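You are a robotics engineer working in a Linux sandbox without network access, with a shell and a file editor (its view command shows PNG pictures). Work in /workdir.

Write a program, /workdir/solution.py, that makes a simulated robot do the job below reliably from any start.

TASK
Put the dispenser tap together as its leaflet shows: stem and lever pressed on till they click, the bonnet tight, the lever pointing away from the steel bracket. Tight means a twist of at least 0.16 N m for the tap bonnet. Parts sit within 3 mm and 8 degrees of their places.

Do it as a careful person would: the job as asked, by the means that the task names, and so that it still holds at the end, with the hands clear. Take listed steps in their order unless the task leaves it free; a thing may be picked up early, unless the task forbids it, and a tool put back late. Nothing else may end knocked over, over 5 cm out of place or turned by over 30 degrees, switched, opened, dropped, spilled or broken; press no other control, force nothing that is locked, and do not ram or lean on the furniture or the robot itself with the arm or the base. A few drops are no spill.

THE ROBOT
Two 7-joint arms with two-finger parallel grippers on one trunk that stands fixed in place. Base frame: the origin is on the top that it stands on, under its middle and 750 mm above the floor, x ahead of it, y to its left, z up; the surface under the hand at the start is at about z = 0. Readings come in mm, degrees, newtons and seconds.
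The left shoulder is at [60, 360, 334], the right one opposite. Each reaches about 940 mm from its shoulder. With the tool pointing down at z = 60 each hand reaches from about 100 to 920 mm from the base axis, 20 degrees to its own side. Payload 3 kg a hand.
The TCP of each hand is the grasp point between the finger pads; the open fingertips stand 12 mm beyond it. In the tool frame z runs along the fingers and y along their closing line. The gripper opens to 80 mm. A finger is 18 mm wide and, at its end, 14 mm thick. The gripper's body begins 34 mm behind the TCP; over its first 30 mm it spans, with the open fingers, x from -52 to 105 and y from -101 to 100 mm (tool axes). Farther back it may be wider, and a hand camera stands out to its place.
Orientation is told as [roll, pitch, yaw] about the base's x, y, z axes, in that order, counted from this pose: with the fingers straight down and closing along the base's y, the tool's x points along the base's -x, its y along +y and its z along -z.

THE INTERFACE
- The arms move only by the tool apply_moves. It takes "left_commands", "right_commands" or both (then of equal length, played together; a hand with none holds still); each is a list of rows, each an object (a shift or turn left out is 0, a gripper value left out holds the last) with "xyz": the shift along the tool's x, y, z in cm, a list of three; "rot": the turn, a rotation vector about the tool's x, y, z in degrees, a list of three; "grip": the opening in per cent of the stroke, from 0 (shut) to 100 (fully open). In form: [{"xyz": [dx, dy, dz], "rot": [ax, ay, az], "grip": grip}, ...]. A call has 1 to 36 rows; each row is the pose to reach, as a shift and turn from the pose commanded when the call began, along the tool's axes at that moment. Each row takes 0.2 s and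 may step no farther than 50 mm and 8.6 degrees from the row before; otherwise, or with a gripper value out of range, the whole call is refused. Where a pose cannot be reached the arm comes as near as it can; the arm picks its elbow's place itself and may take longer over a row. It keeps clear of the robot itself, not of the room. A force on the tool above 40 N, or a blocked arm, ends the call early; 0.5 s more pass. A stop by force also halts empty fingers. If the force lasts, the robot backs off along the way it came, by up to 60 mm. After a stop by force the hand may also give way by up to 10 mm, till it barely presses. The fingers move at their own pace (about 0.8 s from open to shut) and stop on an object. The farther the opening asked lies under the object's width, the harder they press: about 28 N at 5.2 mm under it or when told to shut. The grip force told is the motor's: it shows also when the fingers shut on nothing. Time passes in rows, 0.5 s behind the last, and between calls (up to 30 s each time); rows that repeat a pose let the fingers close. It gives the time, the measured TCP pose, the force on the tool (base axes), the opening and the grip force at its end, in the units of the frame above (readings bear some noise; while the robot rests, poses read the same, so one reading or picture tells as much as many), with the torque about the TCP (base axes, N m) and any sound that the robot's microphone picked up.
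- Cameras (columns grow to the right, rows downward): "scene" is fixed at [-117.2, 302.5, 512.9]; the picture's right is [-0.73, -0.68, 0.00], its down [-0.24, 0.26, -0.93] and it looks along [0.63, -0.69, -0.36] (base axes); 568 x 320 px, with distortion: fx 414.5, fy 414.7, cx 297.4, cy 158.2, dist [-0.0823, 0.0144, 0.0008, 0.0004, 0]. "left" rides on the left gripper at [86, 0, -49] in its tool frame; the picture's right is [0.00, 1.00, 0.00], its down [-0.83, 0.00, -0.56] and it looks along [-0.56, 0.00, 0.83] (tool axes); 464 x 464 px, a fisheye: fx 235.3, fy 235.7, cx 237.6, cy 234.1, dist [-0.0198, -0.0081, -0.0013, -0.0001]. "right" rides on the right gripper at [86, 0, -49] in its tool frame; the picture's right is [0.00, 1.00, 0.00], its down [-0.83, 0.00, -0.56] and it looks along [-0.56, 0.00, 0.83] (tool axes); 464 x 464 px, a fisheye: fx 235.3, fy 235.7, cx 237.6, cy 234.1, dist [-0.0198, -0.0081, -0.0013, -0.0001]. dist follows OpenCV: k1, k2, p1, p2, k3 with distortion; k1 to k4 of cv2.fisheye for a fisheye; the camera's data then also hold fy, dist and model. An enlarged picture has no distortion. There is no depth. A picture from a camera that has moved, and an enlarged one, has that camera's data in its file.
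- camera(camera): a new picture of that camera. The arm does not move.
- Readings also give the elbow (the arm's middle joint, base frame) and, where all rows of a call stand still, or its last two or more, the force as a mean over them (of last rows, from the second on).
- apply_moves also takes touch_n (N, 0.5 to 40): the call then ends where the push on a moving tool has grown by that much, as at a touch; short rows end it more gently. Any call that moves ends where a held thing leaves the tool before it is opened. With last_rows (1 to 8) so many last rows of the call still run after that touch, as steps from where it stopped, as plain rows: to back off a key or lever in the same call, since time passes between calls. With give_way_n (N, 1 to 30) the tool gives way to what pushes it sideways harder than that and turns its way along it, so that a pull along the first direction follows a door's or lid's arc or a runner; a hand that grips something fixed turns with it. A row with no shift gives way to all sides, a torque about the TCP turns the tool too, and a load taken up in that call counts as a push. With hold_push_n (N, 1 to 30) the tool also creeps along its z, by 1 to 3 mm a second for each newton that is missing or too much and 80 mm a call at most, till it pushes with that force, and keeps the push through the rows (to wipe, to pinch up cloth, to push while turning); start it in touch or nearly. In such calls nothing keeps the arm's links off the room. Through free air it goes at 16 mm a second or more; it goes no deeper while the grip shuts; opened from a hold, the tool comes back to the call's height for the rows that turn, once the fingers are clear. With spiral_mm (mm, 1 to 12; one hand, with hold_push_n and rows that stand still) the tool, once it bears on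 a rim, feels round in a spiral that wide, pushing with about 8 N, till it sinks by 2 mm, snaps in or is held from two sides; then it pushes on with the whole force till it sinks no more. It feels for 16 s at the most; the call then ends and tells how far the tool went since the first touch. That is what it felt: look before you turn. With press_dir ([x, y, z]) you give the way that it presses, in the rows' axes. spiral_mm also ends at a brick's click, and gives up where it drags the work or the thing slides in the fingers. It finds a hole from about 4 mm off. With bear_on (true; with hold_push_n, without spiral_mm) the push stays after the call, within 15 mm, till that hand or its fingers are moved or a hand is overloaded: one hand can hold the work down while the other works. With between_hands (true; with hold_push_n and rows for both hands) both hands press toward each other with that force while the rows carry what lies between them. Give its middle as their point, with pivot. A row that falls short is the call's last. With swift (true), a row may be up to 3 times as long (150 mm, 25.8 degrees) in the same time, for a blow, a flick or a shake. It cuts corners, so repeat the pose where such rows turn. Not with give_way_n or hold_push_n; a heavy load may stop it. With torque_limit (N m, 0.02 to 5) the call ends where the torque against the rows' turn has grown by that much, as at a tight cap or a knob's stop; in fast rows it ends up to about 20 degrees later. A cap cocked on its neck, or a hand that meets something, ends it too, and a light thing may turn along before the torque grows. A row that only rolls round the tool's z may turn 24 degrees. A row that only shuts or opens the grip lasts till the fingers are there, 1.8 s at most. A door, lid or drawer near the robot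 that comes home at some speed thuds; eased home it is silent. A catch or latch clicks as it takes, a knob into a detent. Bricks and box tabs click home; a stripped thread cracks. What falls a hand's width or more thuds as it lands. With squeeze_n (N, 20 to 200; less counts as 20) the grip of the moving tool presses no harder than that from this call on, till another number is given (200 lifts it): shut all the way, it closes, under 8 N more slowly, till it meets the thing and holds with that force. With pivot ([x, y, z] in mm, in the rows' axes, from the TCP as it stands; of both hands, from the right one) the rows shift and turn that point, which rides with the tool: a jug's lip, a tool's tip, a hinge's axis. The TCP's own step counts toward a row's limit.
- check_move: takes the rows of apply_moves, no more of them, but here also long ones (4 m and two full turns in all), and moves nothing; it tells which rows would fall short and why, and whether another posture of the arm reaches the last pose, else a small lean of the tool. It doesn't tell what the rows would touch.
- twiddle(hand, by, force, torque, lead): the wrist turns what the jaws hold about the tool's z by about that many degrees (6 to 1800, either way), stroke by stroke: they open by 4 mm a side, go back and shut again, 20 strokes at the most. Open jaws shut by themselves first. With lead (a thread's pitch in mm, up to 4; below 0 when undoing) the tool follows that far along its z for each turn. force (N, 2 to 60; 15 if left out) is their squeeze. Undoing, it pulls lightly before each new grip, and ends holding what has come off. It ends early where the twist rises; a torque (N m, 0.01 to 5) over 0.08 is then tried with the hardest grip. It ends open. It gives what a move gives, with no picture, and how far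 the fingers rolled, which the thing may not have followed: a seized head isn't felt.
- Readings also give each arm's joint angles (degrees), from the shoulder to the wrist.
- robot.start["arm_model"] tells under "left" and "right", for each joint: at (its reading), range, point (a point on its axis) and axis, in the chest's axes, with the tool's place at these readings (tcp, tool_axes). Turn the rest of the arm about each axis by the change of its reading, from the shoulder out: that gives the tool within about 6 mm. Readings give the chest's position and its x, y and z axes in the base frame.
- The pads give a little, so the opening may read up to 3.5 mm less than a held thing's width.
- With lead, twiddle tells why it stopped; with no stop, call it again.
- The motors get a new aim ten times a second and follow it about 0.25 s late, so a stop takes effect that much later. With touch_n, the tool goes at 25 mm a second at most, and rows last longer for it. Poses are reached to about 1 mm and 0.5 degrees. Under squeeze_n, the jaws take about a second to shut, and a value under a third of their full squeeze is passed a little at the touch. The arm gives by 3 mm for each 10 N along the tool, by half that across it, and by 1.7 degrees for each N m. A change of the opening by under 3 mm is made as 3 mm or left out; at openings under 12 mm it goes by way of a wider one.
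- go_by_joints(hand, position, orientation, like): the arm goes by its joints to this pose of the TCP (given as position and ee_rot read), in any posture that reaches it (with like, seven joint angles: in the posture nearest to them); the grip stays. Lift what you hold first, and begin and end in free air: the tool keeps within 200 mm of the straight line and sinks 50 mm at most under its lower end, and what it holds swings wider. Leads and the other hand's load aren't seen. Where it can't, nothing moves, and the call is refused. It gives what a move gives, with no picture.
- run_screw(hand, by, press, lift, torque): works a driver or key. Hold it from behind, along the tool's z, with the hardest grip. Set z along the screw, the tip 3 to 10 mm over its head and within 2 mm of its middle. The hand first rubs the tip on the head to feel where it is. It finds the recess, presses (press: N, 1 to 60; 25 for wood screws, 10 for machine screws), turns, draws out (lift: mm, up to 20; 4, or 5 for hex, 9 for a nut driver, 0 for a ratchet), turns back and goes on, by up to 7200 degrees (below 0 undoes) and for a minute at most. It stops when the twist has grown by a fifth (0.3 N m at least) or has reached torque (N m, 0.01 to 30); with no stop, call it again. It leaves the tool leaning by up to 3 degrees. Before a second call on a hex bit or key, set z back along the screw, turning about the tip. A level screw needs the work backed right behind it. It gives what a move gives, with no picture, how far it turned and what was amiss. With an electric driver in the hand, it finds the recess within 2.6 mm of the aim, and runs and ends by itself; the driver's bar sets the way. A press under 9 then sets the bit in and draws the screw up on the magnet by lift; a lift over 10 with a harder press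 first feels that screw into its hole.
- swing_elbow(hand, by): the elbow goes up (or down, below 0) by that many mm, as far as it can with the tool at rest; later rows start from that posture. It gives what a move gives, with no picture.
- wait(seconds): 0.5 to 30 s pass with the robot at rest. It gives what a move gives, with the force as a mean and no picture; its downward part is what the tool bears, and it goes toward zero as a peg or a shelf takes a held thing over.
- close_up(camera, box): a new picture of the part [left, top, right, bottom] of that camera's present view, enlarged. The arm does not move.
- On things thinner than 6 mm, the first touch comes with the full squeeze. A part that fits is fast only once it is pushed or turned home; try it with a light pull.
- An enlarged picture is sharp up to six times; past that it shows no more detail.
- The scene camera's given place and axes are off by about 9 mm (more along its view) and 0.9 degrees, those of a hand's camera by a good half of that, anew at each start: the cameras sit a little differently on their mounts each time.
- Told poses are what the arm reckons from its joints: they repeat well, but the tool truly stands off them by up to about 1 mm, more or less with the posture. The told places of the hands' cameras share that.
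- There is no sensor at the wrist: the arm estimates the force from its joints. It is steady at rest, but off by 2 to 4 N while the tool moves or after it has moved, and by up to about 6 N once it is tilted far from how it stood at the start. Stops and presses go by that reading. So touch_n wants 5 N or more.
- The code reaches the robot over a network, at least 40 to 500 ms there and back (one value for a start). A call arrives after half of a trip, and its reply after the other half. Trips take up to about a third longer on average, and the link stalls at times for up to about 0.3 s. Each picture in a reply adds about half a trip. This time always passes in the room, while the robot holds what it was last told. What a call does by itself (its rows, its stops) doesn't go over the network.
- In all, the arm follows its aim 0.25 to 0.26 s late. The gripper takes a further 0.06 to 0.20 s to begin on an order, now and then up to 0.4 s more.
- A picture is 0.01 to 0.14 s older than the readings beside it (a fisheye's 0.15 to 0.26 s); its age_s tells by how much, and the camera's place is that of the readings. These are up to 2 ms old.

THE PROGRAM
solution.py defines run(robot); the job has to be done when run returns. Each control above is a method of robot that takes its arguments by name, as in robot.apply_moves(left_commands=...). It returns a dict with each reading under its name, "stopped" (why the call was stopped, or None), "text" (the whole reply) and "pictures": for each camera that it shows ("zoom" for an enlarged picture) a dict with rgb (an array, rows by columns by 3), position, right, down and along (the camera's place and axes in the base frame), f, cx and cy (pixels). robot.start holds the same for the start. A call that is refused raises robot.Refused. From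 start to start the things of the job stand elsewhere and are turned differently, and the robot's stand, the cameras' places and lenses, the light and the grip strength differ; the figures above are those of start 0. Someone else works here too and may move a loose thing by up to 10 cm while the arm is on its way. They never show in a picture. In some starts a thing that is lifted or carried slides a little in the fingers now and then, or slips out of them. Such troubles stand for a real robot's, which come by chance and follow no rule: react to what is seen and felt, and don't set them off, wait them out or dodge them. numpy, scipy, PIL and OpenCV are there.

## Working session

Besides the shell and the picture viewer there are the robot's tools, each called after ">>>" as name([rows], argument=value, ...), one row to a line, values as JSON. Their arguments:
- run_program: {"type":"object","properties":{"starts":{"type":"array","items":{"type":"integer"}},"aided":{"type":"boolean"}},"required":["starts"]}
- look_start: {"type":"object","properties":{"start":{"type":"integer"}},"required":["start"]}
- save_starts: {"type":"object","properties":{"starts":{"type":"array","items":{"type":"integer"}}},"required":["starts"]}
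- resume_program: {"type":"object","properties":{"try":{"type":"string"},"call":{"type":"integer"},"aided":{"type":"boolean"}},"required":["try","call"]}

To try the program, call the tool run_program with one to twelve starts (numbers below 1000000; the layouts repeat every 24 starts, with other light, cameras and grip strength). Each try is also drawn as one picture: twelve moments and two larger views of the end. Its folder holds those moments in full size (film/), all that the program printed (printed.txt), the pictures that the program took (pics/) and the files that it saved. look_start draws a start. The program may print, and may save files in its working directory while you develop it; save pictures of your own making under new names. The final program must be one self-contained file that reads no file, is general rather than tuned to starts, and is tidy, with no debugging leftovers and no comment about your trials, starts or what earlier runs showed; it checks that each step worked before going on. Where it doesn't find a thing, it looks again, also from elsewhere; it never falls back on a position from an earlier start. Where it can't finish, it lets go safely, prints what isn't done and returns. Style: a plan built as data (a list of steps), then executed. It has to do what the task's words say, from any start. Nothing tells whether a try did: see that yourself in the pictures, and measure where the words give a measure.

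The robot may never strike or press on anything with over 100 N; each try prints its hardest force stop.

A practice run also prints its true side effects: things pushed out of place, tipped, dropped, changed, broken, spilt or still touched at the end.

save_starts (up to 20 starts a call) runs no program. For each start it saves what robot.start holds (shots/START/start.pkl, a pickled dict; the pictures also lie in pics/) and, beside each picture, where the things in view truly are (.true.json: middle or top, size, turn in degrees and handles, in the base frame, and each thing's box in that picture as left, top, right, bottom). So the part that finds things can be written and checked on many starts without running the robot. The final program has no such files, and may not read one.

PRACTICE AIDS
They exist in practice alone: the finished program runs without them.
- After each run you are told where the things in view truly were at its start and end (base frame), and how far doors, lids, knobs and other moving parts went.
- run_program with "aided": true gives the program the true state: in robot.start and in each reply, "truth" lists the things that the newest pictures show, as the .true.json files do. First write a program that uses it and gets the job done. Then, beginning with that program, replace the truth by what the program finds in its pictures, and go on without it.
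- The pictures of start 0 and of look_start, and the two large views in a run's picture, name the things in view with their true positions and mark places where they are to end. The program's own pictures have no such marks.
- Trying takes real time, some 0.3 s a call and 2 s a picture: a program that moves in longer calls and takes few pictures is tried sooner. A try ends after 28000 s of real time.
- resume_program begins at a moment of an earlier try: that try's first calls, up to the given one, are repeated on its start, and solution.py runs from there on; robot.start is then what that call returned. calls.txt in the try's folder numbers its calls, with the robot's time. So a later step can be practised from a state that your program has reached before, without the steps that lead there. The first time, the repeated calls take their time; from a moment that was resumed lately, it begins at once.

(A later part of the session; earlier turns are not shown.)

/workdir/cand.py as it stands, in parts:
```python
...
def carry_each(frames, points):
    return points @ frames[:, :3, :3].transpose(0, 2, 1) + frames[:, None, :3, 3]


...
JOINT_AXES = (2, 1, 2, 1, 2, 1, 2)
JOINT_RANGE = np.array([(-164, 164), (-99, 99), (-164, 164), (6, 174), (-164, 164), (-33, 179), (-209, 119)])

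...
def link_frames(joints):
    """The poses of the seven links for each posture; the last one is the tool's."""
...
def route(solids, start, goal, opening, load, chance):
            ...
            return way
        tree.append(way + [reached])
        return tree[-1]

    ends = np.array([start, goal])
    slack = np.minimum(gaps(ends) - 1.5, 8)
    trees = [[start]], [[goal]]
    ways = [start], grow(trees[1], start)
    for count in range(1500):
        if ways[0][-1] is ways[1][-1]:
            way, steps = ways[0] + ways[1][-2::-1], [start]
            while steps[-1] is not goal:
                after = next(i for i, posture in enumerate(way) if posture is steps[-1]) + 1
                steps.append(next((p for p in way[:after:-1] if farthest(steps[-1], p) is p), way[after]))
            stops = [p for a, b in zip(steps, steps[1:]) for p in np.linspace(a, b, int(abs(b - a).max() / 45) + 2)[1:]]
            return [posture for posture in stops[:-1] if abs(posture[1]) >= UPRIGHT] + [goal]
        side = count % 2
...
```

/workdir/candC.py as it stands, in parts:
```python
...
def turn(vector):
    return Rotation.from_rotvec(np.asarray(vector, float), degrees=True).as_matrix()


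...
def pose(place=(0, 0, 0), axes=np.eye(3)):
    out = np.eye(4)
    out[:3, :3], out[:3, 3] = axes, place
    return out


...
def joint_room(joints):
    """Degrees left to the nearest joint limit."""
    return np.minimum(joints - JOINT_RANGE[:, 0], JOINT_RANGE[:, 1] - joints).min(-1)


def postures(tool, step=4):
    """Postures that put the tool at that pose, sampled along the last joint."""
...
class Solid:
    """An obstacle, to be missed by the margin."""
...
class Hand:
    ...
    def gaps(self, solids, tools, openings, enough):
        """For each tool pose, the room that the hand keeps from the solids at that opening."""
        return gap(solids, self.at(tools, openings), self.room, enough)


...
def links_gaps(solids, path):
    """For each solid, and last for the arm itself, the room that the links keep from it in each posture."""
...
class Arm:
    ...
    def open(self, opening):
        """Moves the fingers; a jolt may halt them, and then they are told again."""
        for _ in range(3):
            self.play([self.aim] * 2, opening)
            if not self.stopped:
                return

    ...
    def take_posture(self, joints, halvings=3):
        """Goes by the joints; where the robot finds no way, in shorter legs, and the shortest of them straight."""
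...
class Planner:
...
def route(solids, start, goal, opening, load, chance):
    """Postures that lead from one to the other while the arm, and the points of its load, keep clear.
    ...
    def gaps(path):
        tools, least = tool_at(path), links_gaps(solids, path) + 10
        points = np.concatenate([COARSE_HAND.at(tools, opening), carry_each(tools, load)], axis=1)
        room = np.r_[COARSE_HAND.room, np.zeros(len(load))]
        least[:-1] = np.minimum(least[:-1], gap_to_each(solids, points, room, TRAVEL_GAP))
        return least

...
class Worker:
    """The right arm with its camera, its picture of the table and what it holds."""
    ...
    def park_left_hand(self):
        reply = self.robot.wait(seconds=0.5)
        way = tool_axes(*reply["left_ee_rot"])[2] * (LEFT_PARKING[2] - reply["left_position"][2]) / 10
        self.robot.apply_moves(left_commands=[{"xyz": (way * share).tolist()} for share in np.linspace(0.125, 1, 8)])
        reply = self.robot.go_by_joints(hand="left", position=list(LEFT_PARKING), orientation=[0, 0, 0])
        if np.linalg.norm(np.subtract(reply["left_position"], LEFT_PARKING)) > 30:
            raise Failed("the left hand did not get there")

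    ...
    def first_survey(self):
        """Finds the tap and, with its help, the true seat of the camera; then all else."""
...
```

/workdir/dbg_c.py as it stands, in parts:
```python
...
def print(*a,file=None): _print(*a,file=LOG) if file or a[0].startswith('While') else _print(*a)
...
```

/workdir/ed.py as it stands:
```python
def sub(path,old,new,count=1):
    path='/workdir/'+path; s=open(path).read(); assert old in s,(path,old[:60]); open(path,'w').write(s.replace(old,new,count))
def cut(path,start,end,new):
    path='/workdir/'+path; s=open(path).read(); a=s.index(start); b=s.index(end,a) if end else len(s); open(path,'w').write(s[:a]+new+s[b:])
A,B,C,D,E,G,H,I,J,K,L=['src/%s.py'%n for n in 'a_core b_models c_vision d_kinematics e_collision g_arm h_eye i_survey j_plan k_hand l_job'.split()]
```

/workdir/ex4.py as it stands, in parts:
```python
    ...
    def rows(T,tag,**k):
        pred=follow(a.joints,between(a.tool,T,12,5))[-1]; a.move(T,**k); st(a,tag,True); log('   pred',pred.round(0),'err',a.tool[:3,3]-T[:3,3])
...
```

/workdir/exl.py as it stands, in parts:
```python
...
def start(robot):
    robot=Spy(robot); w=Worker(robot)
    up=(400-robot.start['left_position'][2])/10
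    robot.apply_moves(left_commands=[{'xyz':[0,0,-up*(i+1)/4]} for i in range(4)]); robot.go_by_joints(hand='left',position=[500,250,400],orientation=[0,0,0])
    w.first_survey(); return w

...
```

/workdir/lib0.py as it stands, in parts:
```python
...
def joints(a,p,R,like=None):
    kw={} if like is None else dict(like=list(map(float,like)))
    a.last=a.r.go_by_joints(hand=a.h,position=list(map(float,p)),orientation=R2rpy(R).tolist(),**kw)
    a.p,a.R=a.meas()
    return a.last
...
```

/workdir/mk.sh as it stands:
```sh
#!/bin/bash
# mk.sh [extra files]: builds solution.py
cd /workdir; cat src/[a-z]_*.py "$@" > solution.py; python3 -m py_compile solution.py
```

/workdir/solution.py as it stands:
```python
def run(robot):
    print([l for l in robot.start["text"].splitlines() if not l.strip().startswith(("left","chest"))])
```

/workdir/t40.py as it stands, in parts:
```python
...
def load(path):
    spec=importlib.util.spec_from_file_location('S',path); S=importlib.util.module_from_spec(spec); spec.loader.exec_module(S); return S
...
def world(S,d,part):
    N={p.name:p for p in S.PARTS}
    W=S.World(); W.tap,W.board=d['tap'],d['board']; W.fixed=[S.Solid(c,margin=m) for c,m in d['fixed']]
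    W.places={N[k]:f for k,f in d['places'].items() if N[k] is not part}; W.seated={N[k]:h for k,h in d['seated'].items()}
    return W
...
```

```bash
cd /workdir && python3 - <<'EOF'
from ed import *
sub(J,'for count in range(1500):','for count in range(4000):')
EOF
cat src/[a-z]_*.py > cand.py; grep -H -B3 "another posture" runs/0[345]*/log.txt | cut -c1-200; echo; grep -H " dev \(1[6-9]\|[2-9][0-9]\|1[0-9][0-9]\)" runs/0[45]*/log.txt | cut -c6-150; grep -H "another posture" runs/05*/printed.txt
```

```text
runs/040_start138/log.txt-#131 t183 go   [ 416.  -472.8  114.3] [80,16,-88,158,5,27,67] F [-0.6 -0.8  0.1] -0.09 op 37.7 29  dev 2  
runs/040_start138/log.txt-#132 t185 go   [ 408.5 -454.9  166.7] [118,20,-122,161,-9,35,75] F [ 1.3 -0.9  0.1] -0.18 op 37.7 29  dev 1  
runs/040_start138/log.txt-#133 t187 go   [ 399.4 -419.6  212.8] [132,36,-127,165,6,40,62] F [ 0.3  0.3 -1.3] 0.07 op 37.7 29  dev 31  
runs/040_start138/log.txt:While trying to put the stem into the seal cup: the arm took another posture than it should

040_start117/log.txt:#121 t164 go   [ 434.7 -235.6  129.8] [-4,0,10,161,-67,-2,-14] F [ 0.7 -2.3 -1.6] 0.05 op 5.8 28  dev 32  
040_start117/log.txt:#481 t629 go   [ 291.4 -349.9  196.3] [139,43,-132,167,30,73,-22] F [ 1.3 -0.6 -1. ] -0.01 op 17.2 28  dev 22  
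040_start118/log.txt:#108 t191 go   [390.5  25.  280.6] [83,-11,-40,156,-23,-10,-32] F [2.9 2.8 1.2] -0.01 op 16.5 0  dev 17  
040_start118/log.txt:#111 t198 go   [ 467.7 -278.3  292.1] [138,16,-139,138,-142,-30,-39] F [2.2 4.2 0.7] -0.12 op 16.5 0  dev 20  
040_start118/log.txt:#128 t232 go   [ 204.1 -170.9  137.6] [148,16,-105,158,-148,-28,-48] F [1.7 0.4 0.1] 0.07 op 0.0 29  dev 32 STOP stopped : t
040_start118/log.txt:#324 t533 go   [ 338.1 -315.   127.4] [0,2,23,152,154,-21,-82] F [0.  0.3 1.3] -0.1 op 46.1 0  dev 18  
040_start119/log.txt:#186 t309 go   [ 359.6 -218.8  164.5] [28,2,7,144,160,-26,-3] F [ 1.6 -1.7  0.2] -0.08 op 12.9 31  dev 26  
040_start120/log.txt:#106 t147 go   [ 372.2 -531.    64.2] [15,13,-33,167,20,-8,8] F [1.3 0.3 0. ] 0.16 op 16.8 0  dev 18  
040_start120/log.txt:#157 t212 go   [ 341.6 -315.2  134.1] [48,0,-20,156,143,-20,-87] F [ 1.1 -0.2  0.6] -0.01 op 59.5 0  dev 17  
040_start121/log.txt:#165 t266 go   [ 340.5 -316.4  133.7] [41,0,-13,156,144,-20,92] F [-0.8  0.3  0.3] 0.02 op 60.1 0  dev 24  
040_start121/log.txt:#187 t303 go   [ 452.4 -378.9  143.5] [65,0,-53,155,104,-4,34] F [-0.7 -0.6  0.3] -0.03 op 12.9 34  dev 17  
040_start122/log.txt:#175 t247 go   [359.7  60.6 502. ] [45,-24,-4,144,-64,-15,97] F [ 2.4  0.1 -0.5] 0.05 op 12.7 32  dev 16  head pan, tilt: [-
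040_start138/log.txt:#133 t187 go   [ 399.4 -419.6  212.8] [132,36,-127,165,6,40,62] F [ 0.3  0.3 -1.3] 0.07 op 37.7 29  dev 31  
040_start138/log.txt:#448 t619 go   [ 283.4 -236.7  185.3] [-102,20,146,160,147,-29,5] F [ 0.4 -1.3 -0.3] -0.07 op 28.2 0  dev 16  
041_start128/log.txt:#421 t561 go   [ 341.3 -316.4  139.9] [-97,2,125,156,140,-22,-85] F [0.8 1.7 1.1] -0.07 op 60.0 0  dev 19  
041_start139/log.txt:#535 t826 go   [ 314.9 -328.2  142.7] [-19,0,45,155,151,-27,-144] F [-0.2  2.2  2.9] -0.03 op 17.2 30  dev 16  
041_start139/log.txt:#573 t881 go   [ 289.7 -317.7  140.4] [1,-2,32,159,150,-27,-60] F [0.4 0.8 0.2] -0.15 op 60.1 0  dev 18  
050_start154/log.txt:#124 t152 go   [ 426.3 -334.3  244. ] [-120,16,138,145,143,-30,24] F [-1.7  0.5 -1.3] 0.05 op 23.4 0  dev 25  
050_start156/log.txt:#164 t234 go   [ 281.8 -161.   169.9] [-91,14,146,158,142,-19,-93] F [-1.8 -0.1  1.3] -0.12 op 79.5 0  dev 20  
050_start161/log.txt:#446 t571 go   [ 341.4 -215.9  140.9] [56,2,-17,150,154,-20,-117] F [ 0.1  1.4 -2.5] 0.11 op 60.2 0  dev 25  
050_start162/log.txt:#138 t240 go   [ 459.2 -476.   138.4] [7,0,-23,153,2,27,76] F [-1.4  2.5  0.4] 0.03 op 0.0 14  dev 17 STOP stopped : the hel
050_start162/log.txt:#456 t751 go   [ 341.2 -214.3  133. ] [18,3,24,151,146,-19,-106] F [-1.2 -0.9  1.3] 0.35 op 60.1 0  dev 17  
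050_start163/log.txt:#434 t618 go   [ 290.  -317.8  132.8] [-6,-1,40,160,148,-25,-56] F [-0.7 -0.2 -1.5] -0.07 op 59.9 0  dev 23  
055_start190/log.txt:#52 t70 go   [ 455.3 -384.5  202. ] [130,26,-125,162,40,26,18] F [ 0.5 -0.1 -0.4] -0.08 op 15.6 6  dev 33  
055_start190/log.txt:#228 t360 go   [ 378.9 -317.3  202.8] [-122,38,127,162,-42,57,-184] F [-1.4  0.7 -1.1] -0.04 op 59.5 0  dev 36 STOP stopped 
runs/053_start180/printed.txt:While trying to put the lever on the stem, pointing away from the bracket: the arm took another posture than it should
runs/054_start194/printed.txt:While trying to put the seal cup into the body: the arm took another posture than it should
runs/054_start194/printed.txt:While trying to put the seal cup into the body: the arm took another posture than it should
```

```bash
cd /workdir && cat > exp_post.py <<'EOF'


import pickle
def run(robot):
    w=Worker(robot); w.park_left_hand(); w.first_survey(); arm=w.arm; rng=np.random.default_rng(int(abs(robot.start['right_position'][0])*10)); rows=[]
    solids=w.world.solids()+[Solid([box((-400,1400),(-1400,900),(-200,110))])]
    tp=Arm.take_posture
    def take(self,joints,halvings=3):
        before=self.joints.copy()
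        try: tp(self,joints,halvings)
        finally: rows.append((before,joints.copy(),self.joints.copy(),halvings,self.stopped))
    Arm.take_posture=take
    while len(rows)<450:
        tool=pose((rng.uniform(220,480),rng.uniform(-520,-120),rng.uniform(150,300)),turn(rng.normal(0,22,3)*(1,1,0))@turn(Z*rng.uniform(0,360))@DOWN)
        f=postures(tool)
        if not len(f): continue
        f=f[(joint_room(f)>6)&(f[:,3]<168)]
        if not len(f) or FINE_HAND.gaps(solids,[tool],80,30)[0]<25: continue
        f=f[links_gaps(solids,f).min(0)>10]
        if not len(f): continue
        p=1+abs(f[:,0])**2/1500+abs(f[:,2])**2/1500
        q=f[rng.choice(len(f),p=p/p.sum())]
        try:
            for posture in route(solids,arm.joints,q,80,np.zeros((0,3)),rng):
                arm.take_posture(posture)
                if abs(arm.joints-posture).max()>15: break
        except Failed as e: print(e)
    pickle.dump(rows,open('rows.pkl','wb'))
EOF
./mk.sh exp_post.py
```

```text
(no output)
```

>>> run_program(starts=[6,9])

```text
start 6: the program ran to its end; ended at 924 s after 490 calls; force stops 0; side effects: none; picture: runs/060_start6/film.png
truly, at the start (base frame, mm): seal cup middle [428.0, -368.0, 10.0], turned -47.0 degrees; tap spring middle [308.0, -507.0, 6.0], turned -3.0 degrees; valve stem middle [206.0, -550.0, 6.0], turned -94.0 degrees; tap bonnet middle [261.0, -473.0, 10.0], turned -82.0 degrees; blue tap lever middle [364.0, -639.0, 20.0], turned -66.0 degrees; mill spindle middle [403.0, -195.0, 68.0], turned -90.0 degrees; dispenser tap leaflet middle [617.0, -472.0, 133.0], turned -98.0 degrees; hand mill leaflet middle [642.0, 130.0, 133.0], turned -90.0 degrees; grind ring middle [406.0, -33.0, 21.0], turned -90.0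 degrees; mill spring middle [403.0, -87.0, 20.0], turned -90.0 degrees; spring collar middle [403.0, -141.0, 18.0], turned -90.0 degrees; thumb nut middle [346.0, -91.0, 21.0], turned -90.0 degrees; cone burr middle [342.0, -35.0, 23.0], turned -90.0 degrees; thumb nut middle [346.0, -144.0, 21.0], turned -90.0 degrees; mill parts board middle [348.0, -115.0, 11.0], turned -90.0 degrees; domed nut middle [346.0, -198.0, 23.0], turned -90.0 degrees
truly, at the end (base frame, mm): seal cup middle [428.0, -368.0, 10.0], turned -47.0 degrees; tap spring middle [308.0, -507.0, 6.0], turned -3.0 degrees; valve stem middle [206.0, -550.0, 6.0], turned -94.0 degrees; tap bonnet middle [261.0, -473.0, 10.0], turned -82.0 degrees; blue tap lever middle [364.0, -639.0, 20.0], turned -66.0 degrees; mill spindle middle [403.0, -195.0, 68.0], turned -90.0 degrees; domed nut middle [346.0, -198.0, 23.0], turned -90.0 degrees; spring collar middle [403.0, -141.0, 18.0], turned -90.0 degrees; thumb nut middle [346.0, -144.0, 21.0], turned -90.0 degrees; dispenser tap leaflet middle [617.0, -472.0, 133.0], turned -98.0 degrees; crank knob middle [290.0, -170.0, 29.0], turned -90.0 degrees; mill spring middle [403.0, -87.0, 20.0], turned -90.0 degrees; mill parts board middle [348.0, -115.0, 11.0], turned -90.0 degrees; thumb nut middle [346.0, -91.0, 21.0], turned -90.0 degrees; grind ring middle [406.0, -33.0, 21.0], turned -90.0 degrees; cone burr middle [342.0, -35.0, 23.0], turned -90.0 degrees
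the arm took another posture than it should
the arm took another posture than it should

start 9: the program ran to its end; ended at 1074 s after 486 calls; force stops 0; side effects: none; picture: runs/060_start9/film.png
truly, at the start (base frame, mm): seal cup middle [447.0, -576.0, 10.0], turned -83.0 degrees; tap spring middle [268.0, -531.0, 20.0], turned -52.0 degrees; valve stem middle [458.0, -460.0, 6.0], turned 1.0 degrees; tap bonnet middle [178.0, -600.0, 10.0], turned 75.0 degrees; blue tap lever middle [321.0, -579.0, 16.0], turned 80.0 degrees; mill spindle middle [403.0, -195.0, 68.0], turned -90.0 degrees; dispenser tap leaflet middle [635.0, -456.0, 133.0], turned -92.0 degrees; tap parts board middle [256.0, -581.0, 13.0], turned -73.0 degrees; mill spring middle [403.0, -87.0, 20.0], turned -90.0 degrees; spring collar middle [403.0, -141.0, 18.0], turned -90.0 degrees; hand mill leaflet middle [642.0, 130.0, 133.0], turned -90.0 degrees; grind ring middle [406.0, -33.0, 21.0], turned -90.0 degrees; thumb nut middle [346.0, -91.0, 21.0], turned -90.0 degrees; thumb nut middle [346.0, -144.0, 21.0], turned -90.0 degrees; domed nut middle [346.0, -198.0, 23.0], turned -90.0 degrees; mill parts board middle [348.0, -115.0, 11.0], turned -90.0 degrees
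truly, at the end (base frame, mm): seal cup middle [447.0, -576.0, 10.0], turned -83.0 degrees; tap spring middle [268.0, -531.0, 20.0], turned -52.0 degrees; valve stem middle [458.0, -460.0, 6.0], turned 1.0 degrees; tap bonnet middle [178.0, -600.0, 10.0], turned 75.0 degrees; blue tap lever middle [321.0, -579.0, 16.0], turned 80.0 degrees; mill spindle middle [403.0, -195.0, 68.0], turned -90.0 degrees; domed nut middle [346.0, -198.0, 23.0], turned -90.0 degrees; crank knob middle [290.0, -170.0, 29.0], turned -90.0 degrees; thumb nut middle [346.0, -144.0, 21.0], turned -90.0 degrees; spring collar middle [403.0, -141.0, 18.0], turned -90.0 degrees; mill parts board middle [348.0, -115.0, 11.0], turned -90.0 degrees; thumb nut middle [346.0, -91.0, 21.0], turned -90.0 degrees; mill spring middle [403.0, -87.0, 20.0], turned -90.0 degrees; dispenser tap leaflet middle [635.0, -456.0, 133.0], turned -92.0 degrees; mill crank middle [288.0, -69.0, 25.0], turned -90.0 degrees; grind ring middle [406.0, -33.0, 21.0], turned -90.0 degrees
the arm took another posture than it should
the arm took another posture than it should
the arm took another posture than it should
the arm took another posture than it should
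```

```bash
cd /workdir && cat > t54.py <<'EOF'
from t40 import *
S=load('cand.py'); rows=[]
for f in glob.glob('runs/060*/rows.pkl'): rows+=pickle.load(open(f,'rb'))
B,P,R=[np.array([r[i] for r in rows]) for i in range(3)]
fp,fr=S.link_frames(P),S.link_frames(R)
e=np.linalg.norm(S.carry_each(fp[:,3],np.array([(0,90,0),(0,-90,0.)]))-S.carry_each(fr[:,3],np.array([(0,90,0),(0,-90,0.)])),axis=2).max(1)
print(len(e),np.percentile(e,[50,75,90,95,98,99,100]),'refused legs',sum(r[3]<3 for r in rows))
for i in np.argsort(-e)[:32]: print('%.0f'%e[i],B[i].round().astype(int).tolist(),P[i].round().astype(int).tolist(),(R-P)[i].round().astype(int).tolist(),rows[i][3],'room %.0f'%S.joint_room(P[i]),S.links_gaps([],P[i][None])[-1].round())
for j in range(7):
    lo,hi=S.JOINT_RANGE[j]; room=np.minimum(P[:,j]-lo,hi-P[:,j])
    print(j+1,[(k,int(((room>=a)&(room<k)).sum()),np.percentile(e[(room>=a)&(room<k)],[50,90]).round().tolist()) for a,k in ((0,10),(10,15),(15,20),(20,30),(30,45),(45,200)) if ((room>=a)&(room<k)).any()])
EOF
python3 t54.py
```

```text
908 [  7.3  14.2  21.8  26.2  31.5  69.3 191.6] refused legs 0
192 [18, -58, -68, 163, -27, 27, -128] [-7, -93, -60, 168, -16, 38, -107] [-19, 23, 21, -2, 52, 6, -37] 3 room 6 [40.]
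161 [-114, 40, 106, 148, -24, 117, -142] [-153, 55, 146, 165, -48, 103, -189] [23, 18, -16, -3, -8, 20, 14] 3 room 9 [20.]
131 [-115, 27, 113, 151, -74, 48, -193] [-158, 41, 158, 158, -84, 29, -203] [27, 12, -19, 0, -10, 21, 1] 3 room 6 [40.]
128 [11, -51, -30, 148, -38, 62, -174] [4, -72, -16, 128, -19, 93, -180] [-24, 5, 4, 1, 16, -4, -17] 3 room 27 [40.]
123 [137, 46, -137, 158, 16, 94, 71] [153, 47, -152, 163, 21, 82, 99] [-21, 12, 19, -2, 12, 9, -15] 3 room 11 [33.]
117 [-136, 22, 127, 151, 4, 82, -49] [-156, 49, 157, 162, -6, 96, -65] [20, 10, -18, -1, -10, 3, 16] 3 room 7 [29.]
103 [-108, 21, 113, 159, -30, 100, -16] [-151, 52, 155, 167, -23, 98, -37] [17, 9, -15, -1, -7, 7, 13] 3 room 7 [10.]
102 [135, 48, -136, 154, 42, 76, 80] [156, 59, -138, 166, 30, 81, 107] [-12, 12, 11, -2, 10, 9, -11] 3 room 8 [32.]
76 [143, 29, -148, 136, 8, 83, -136] [158, 25, -158, 122, 1, 116, -101] [-25, 7, 19, 0, 5, 1, -11] 3 room 6 [40.]
70 [-107, 53, 138, 162, -35, 84, -130] [-149, 45, 147, 168, -15, 66, -117] [12, 7, -13, -1, -11, 4, 9] 3 room 6 [40.]
60 [113, 26, -105, 136, 29, 89, -39] [156, 29, -142, 149, 42, 78, -53] [-14, 7, 12, -1, 6, 7, -6] 3 room 8 [40.]
38 [-113, 52, 123, 154, -24, 116, -137] [-136, 45, 153, 163, -29, 96, -161] [7, 3, -7, -1, -3, 3, 4] 3 room 11 [40.]
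37 [-112, 19, 119, 128, -8, 70, -178] [-110, 39, 123, 159, -11, 69, -197] [5, 5, -5, 0, -5, 1, 5] 3 room 12 [40.]
35 [-124, 32, 128, 154, -30, 94, -162] [-157, 37, 152, 157, -28, 87, -165] [8, 3, -7, 0, -3, 3, 4] 3 room 7 [40.]
34 [-99, 48, 103, 146, -15, 131, -122] [-117, 47, 127, 154, -22, 114, -141] [5, 4, -4, 0, -2, 2, 4] 3 room 20 [28.]
34 [-156, 68, 132, 160, -75, 48, 48] [-158, 54, 145, 154, -98, 9, 71] [6, 4, -3, 1, 0, 6, -2] 3 room 6 [40.]
33 [128, 44, -130, 153, 8, 104, 47] [143, 43, -143, 158, 13, 93, 75] [-6, 3, 6, 0, 3, 1, -4] 3 room 16 [29.]
32 [-147, 84, 130, 155, -35, 94, -93] [-146, 77, 141, 154, -27, 95, -133] [4, 3, -2, 0, -3, 2, 4] 3 room 18 [40.]
32 [-115, -77, 84, 131, 63, 148, -10] [-111, -50, 58, 147, 30, 123, -30] [4, 4, -3, 1, -1, -3, 4] 3 room 27 [22.]
31 [-99, 23, 112, 150, -28, 99, -163] [-131, 28, 135, 154, -27, 92, -166] [7, 4, -7, 0, -3, 2, 4] 3 room 20 [40.]
31 [-148, 40, 144, 157, -31, 90, -161] [-146, 36, 142, 156, -22, 79, -125] [7, 3, -6, 0, -4, 2, 4] 3 room 18 [40.]
31 [60, -37, -48, 128, -45, 95, 92] [99, -56, -82, 129, -48, 100, 107] [-1, 6, -1, 1, 3, -3, -3] 3 room 12 [24.]
30 [59, -46, -66, 140, -47, 89, -30] [133, 40, -134, 153, 6, 104, 52] [-5, 4, 5, 0, 2, 1, -4] 3 room 21 [40.]
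30 [-112, -55, 91, 135, 42, 130, -40] [-116, -82, 82, 130, 64, 153, -13] [1, 6, 1, 1, -1, -4, 3] 3 room 17 [15.]
30 [-113, -39, 74, 89, 19, 107, -75] [-108, -64, 80, 131, 45, 92, -89] [1, 5, 1, 1, -3, -3, 3] 3 room 35 [40.]
30 [89, 6, -109, 142, 73, 0, -52] [119, 20, -115, 154, 106, 10, -58] [-5, 5, 5, 1, -1, 4, 3] 3 room 20 [40.]
30 [-74, 55, 137, 158, -49, 96, -151] [-111, 50, 142, 163, -32, 81, -134] [5, 3, -4, 0, -3, 3, 3] 3 room 11 [40.]
30 [113, 41, -125, 145, 46, 91, 87] [143, 42, -150, 164, 45, 82, 103] [-6, 3, 6, 0, 3, 3, -3] 3 room 10 [32.]
30 [-102, 19, 114, 153, -64, 116, -125] [-142, 43, 151, 163, -52, 85, -117] [6, 2, -5, 0, -3, 4, 2] 3 room 11 [40.]
29 [-124, 44, 106, 156, -5, 70, -140] [-138, 54, 115, 161, -2, 65, -177] [2, 4, -3, 0, -5, 1, 4] 3 room 13 [40.]
29 [29, -20, -44, 135, -2, 104, 108] [58, -27, -87, 142, -9, 99, 112] [-1, 5, 1, 0, 3, -1, -4] 3 room 7 [25.]
29 [33, -43, -27, 150, -30, 77, 13] [77, -48, -64, 153, -53, 85, 35] [-3, 4, 2, 0, 3, -3, -2] 3 room 21 [40.]
1 [(10, 20, [15.0, 103.0]), (15, 9, [26.0, 131.0]), (20, 15, [20.0, 30.0]), (30, 50, [15.0, 27.0]), (45, 94, [14.0, 24.0]), (200, 720, [6.0, 18.0])]
2 [(10, 3, [17.0, 157.0]), (15, 2, [14.0, 24.0]), (20, 6, [19.0, 26.0]), (30, 9, [12.0, 51.0]), (45, 38, [11.0, 30.0]), (200, 850, [7.0, 21.0])]
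3 [(10, 11, [12.0, 117.0]), (15, 17, [25.0, 36.0]), (20, 22, [18.0, 33.0]), (30, 60, [17.0, 31.0]), (45, 103, [13.0, 24.0]), (200, 695, [5.0, 17.0])]
4 [(10, 34, [12.0, 92.0]), (15, 81, [12.0, 26.0]), (20, 113, [7.0, 24.0]), (30, 265, [8.0, 22.0]), (45, 288, [6.0, 18.0]), (200, 127, [5.0, 19.0])]
5 [(10, 12, [3.0, 6.0]), (15, 4, [5.0, 8.0]), (20, 3, [3.0, 3.0]), (30, 10, [5.0, 20.0]), (45, 13, [3.0, 14.0]), (200, 866, [8.0, 22.0])]
6 [(10, 15, [3.0, 6.0]), (15, 5, [3.0, 14.0]), (20, 4, [4.0, 8.0]), (30, 17, [4.0, 9.0]), (45, 48, [4.0, 15.0]), (200, 819, [8.0, 22.0])]
7 [(10, 19, [8.0, 27.0]), (15, 18, [6.0, 33.0]), (20, 17, [10.0, 23.0]), (30, 48, [10.0, 24.0]), (45, 78, [7.0, 25.0]), (200, 728, [7.0, 20.0])]
```

```bash
cd /workdir && cat >> t54.py <<'EOF'
def null(q):
    fr=S.link_frames(q); ax=fr[np.arange(7),:3,S.JOINT_AXES]
    J=np.c_[np.cross(ax,fr[6,:3,3]-fr[:,:3,3])/300,ax].T
    return np.linalg.svd(J)[2][-1]
N=np.array([null(q) for q in P]); s=((R-P)*N).sum(1); ok=(e<45)&(abs(P[:,1])>5)
print('off-null',np.percentile(np.linalg.norm(R-P-s[:,None]*N,axis=1)[ok],[50,90,99]))
for name,F in (('home',np.c_[N*P,N]),('home+before',np.c_[N*P,N,N*B]),('simple',np.c_[(N*P).sum(1),N])):
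    c=np.linalg.lstsq(F[ok],s[ok],rcond=None)[0]; r=s-F@c
    print(name,c.round(3).tolist(),'rms %.2f -> %.2f'%(s[ok].std(),r[ok].std()),np.percentile(abs(r[ok]),[50,90,99]))
EOF
python3 t54.py | tail -4
```

```text
off-null [0.3 0.8 1.8]
home [-0.054, -0.066, -0.044, -0.128, -0.069, -0.04, -0.044, 0.629, 0.273, 1.345, 7.444, -0.485, 2.978, -0.501] rms 4.91 -> 2.40 [1.1 3.5 8.9]
home+before [-0.07, -0.075, -0.044, 0.073, -0.079, -0.054, -0.058, 0.706, 0.297, 1.377, 13.233, -0.356, 3.346, -0.394, 0.02, 0.012, -0.002, -0.243, 0.009, 0.01, 0.015] rms 4.91 -> 2.37 [1.  3.4 8.8]
simple [-0.048, 0.696, 0.394, 1.348, 3.722, -0.077, 3.052, -0.353] rms 4.91 -> 2.42 [1.  3.4 9.3]
```

```bash
cd /workdir && cat >> t54.py <<'EOF'
a=np.radians(np.arange(0,360,15)); pts=np.vstack([np.c_[37*np.cos(a),np.full(24,s_*94),37*np.sin(a)] for s_ in (-1,1)])
yp,yr=[S.carry_each(f[:,3],pts)[...,1].min(1)-18 for f in (fp,fr)]
tame=(abs(P[:,0])<140)&(abs(P[:,2])<140)&(abs(P[:,1])<65)
print('tame',tame.sum(),np.percentile(e[tame],[50,90,99,100]))
for lo,hi in ((-800,-620),(-620,-560),(-560,-500),(-500,-440),(-440,0)):
    m=(yp>lo)&(yp<=hi)&tame
    print(lo,hi,m.sum(),np.percentile((yr-yp)[m],[0,2,10,50,90,100]).round())
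EOF
python3 t54.py | tail -6; python3 - <<'EOF'
import re,glob,numpy as np
Q=[]
for f in glob.glob('/workdir/runs/05*/log.txt')+glob.glob('/workdir/runs/04[015]*/log.txt'):
    for l in open(f):
        m=re.match(r'PICK .* q \[(.*)\]',l)
        if m: Q.append([float(x) for x in m[1].split()])
Q=np.array(Q); print(len(Q),np.percentile(abs(Q[:,:3]),[50,90,99,100],axis=0), Q[:,1].min())
EOF
```

```text
tame 791 [ 6.3 19.1 29.4 36.8]
-800 -620 151 [-24. -18. -13.  -2.   9.  21.]
-620 -560 114 [-27. -22. -16.  -0.   9.  18.]
-560 -500 129 [-23. -20. -11.   1.   8.  14.]
-500 -440 142 [-18. -11.  -4.  -0.   6.  16.]
-440 0 255 [-19. -16. -11.  -1.  13.  27.]
235 [[ 42.    22.    47.  ]
 [108.2   43.6  124.  ]
 [141.66  57.   144.  ]
 [144.    66.   149.  ]] -66.0
```

```bash
cd /workdir && python3 - <<'EOF'
from ed import *
sub(D,'''JOINT_RANGE = np.array([(-164, 164), (-99, 99), (-164, 164), (6, 174), (-164, 164), (-33, 179), (-209, 119)])''','''# The shoulder's joints are kept well inside their ranges: beyond, the robot picks a posture of its own.
JOINT_RANGE = np.array([(-148, 148), (-68, 99), (-150, 150), (6, 174), (-164, 164), (-33, 179), (-209, 119)])''')
EOF
cat src/[a-z]_*.py > cand.py; grep -n "JOINT_RANGE\|joint_room" cand.py | cut -c1-140
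export OMP_NUM_THREADS=1 OPENBLAS_NUM_THREADS=1; rm -f rt/*
(python3 t51.py cand.py "[4,7,11,13,14,0,1,2,3,5,6,8]" > o47a.txt 2>&1 & python3 t51.py cand.py "[18,19,20,21,22,23,9,10,12,15,16,17]" > o47b.txt 2>&1; wait); cat o47a.txt o47b.txt
```

```text
558:JOINT_RANGE = np.array([(-148, 148), (-68, 99), (-150, 150), (6, 174), (-164, 164), (-33, 179), (-209, 119)])
589:def joint_room(joints):
591:    return np.minimum(joints - JOINT_RANGE[:, 0], JOINT_RANGE[:, 1] - joints).min(-1)
596:    q7 = np.radians(np.arange(*JOINT_RANGE[6], step)).repeat(2)
612:    middle = JOINT_RANGE.mean(1)
614:    return found[joint_room(found) > 0]
1361:    ease = np.minimum(np.minimum(joint_room(path), 171 - path[:, 3]), 20)
1618:        starts[:, 6] = JOINT_RANGE[6].mean() - stroke / 3
1773:        way = grow(trees[side], np.clip(via, JOINT_RANGE[:, 0] + 6, JOINT_RANGE[:, 1] - 6))
L4 seal 6 | stem g36 11 | spri 6 | bonn 10 | leve 44 11 elbow 40 legs 64 81s
L7 seal 6 | stem g48 12 | spri 6 | bonn 4 | leve 16 elbow 43 legs 68 46s
L11 seal 9 | stem g39 6 | spri 9 | bonn 9 | leve 10 elbow 50 legs 66 35s
L13 seal 8 | (18: 4s) | (26: 5s) | stem g38 15 | spri 15 | bonn g40 6 | leve 19 elbow 45 legs 88 87s
L14 seal 11 | stem 14 | spri 7 | bonn 9 | leve g43 6 elbow 50 legs 54 37s
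L0 seal 8 | stem 28 12 | spri 6 | bonn 6 | leve 11 elbow 63 legs 55 22s
L1 seal 8 | stem 36 7 | spri 6 | bonn 5 | leve 11 elbow 39 legs 68 21s
L2 seal 10 | stem 30 4 | spri 7 | bonn 12 | leve 16 elbow 98 legs 52 29s
L3 seal 9 | stem 11 | spri 5 | bonn 6 | leve 20 elbow 50 legs 57 13s
L5 seal 8 | stem 8 | spri 5 | bonn 10 | leve 14 elbow 38 legs 45 20s
L6 seal 6 | stem 8 | spri 6 | bonn 6 | leve 10 elbow 97 legs 50 11s
L8 seal 9 | stem 12 | spri 8 | bonn 7 | leve 11 elbow 57 legs 66 17s
L18 seal 6 | (7: 4s) | (14: 11s) | (26: 5s) | stem g39 13 | spri 5 | bonn 6 | leve 10 elbow 39 legs 71 61s
L19 seal 10 | (21: 3s) | stem 28 7 | spri 7 | bonn 9 | leve 18 elbow 52 legs 61 47s
L20 seal 6 | (11: 3s) | stem g40 13 | spri 5 | bonn 8 | leve 18 elbow 46 legs 68 44s
L21 seal 8 | stem 30 11 | spri 9 | bonn 8 | leve 20 elbow 36 legs 71 64s
L22 seal 13 | stem g36 16 | spri g36 18 | bonn 9 | (66: 4s) | leve 19 elbow 38 legs 78 54s
L23 (0: 2s) | (4: 14s) | seal g40 6 | (26: 2s) | stem 9 | spri 6 | bonn 11 | leve 15 elbow 43 legs 72 53s
L9 seal 6 | stem 21 5 | spri 6 | bonn 8 | leve 11 elbow 98 legs 62 13s
L10 seal 11 | (13: 3s) | stem 9 | spri 6 | (38: 4s) | bonn 8 | leve 13 elbow 45 legs 63 17s
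L12 seal 8 | stem 28 15 | spri 6 | bonn 7 | leve 23 elbow 51 legs 58 29s
L15 seal 5 | (8: 4s) | stem 6 | spri 5 | (34: 4s) | bonn 9 | (42: 2s) | leve 20 elbow 46 legs 52 22s
L16 seal 7 | stem 7 | spri 6 | bonn 9 | leve 7 elbow 34 legs 41 16s
L17 seal 7 | stem 7 | spri 6 | bonn 6 | leve 12 elbow 49 legs 39 9s
```

```bash
cd /workdir && ./mk.sh dbg.py
```

```text
(no output)
```

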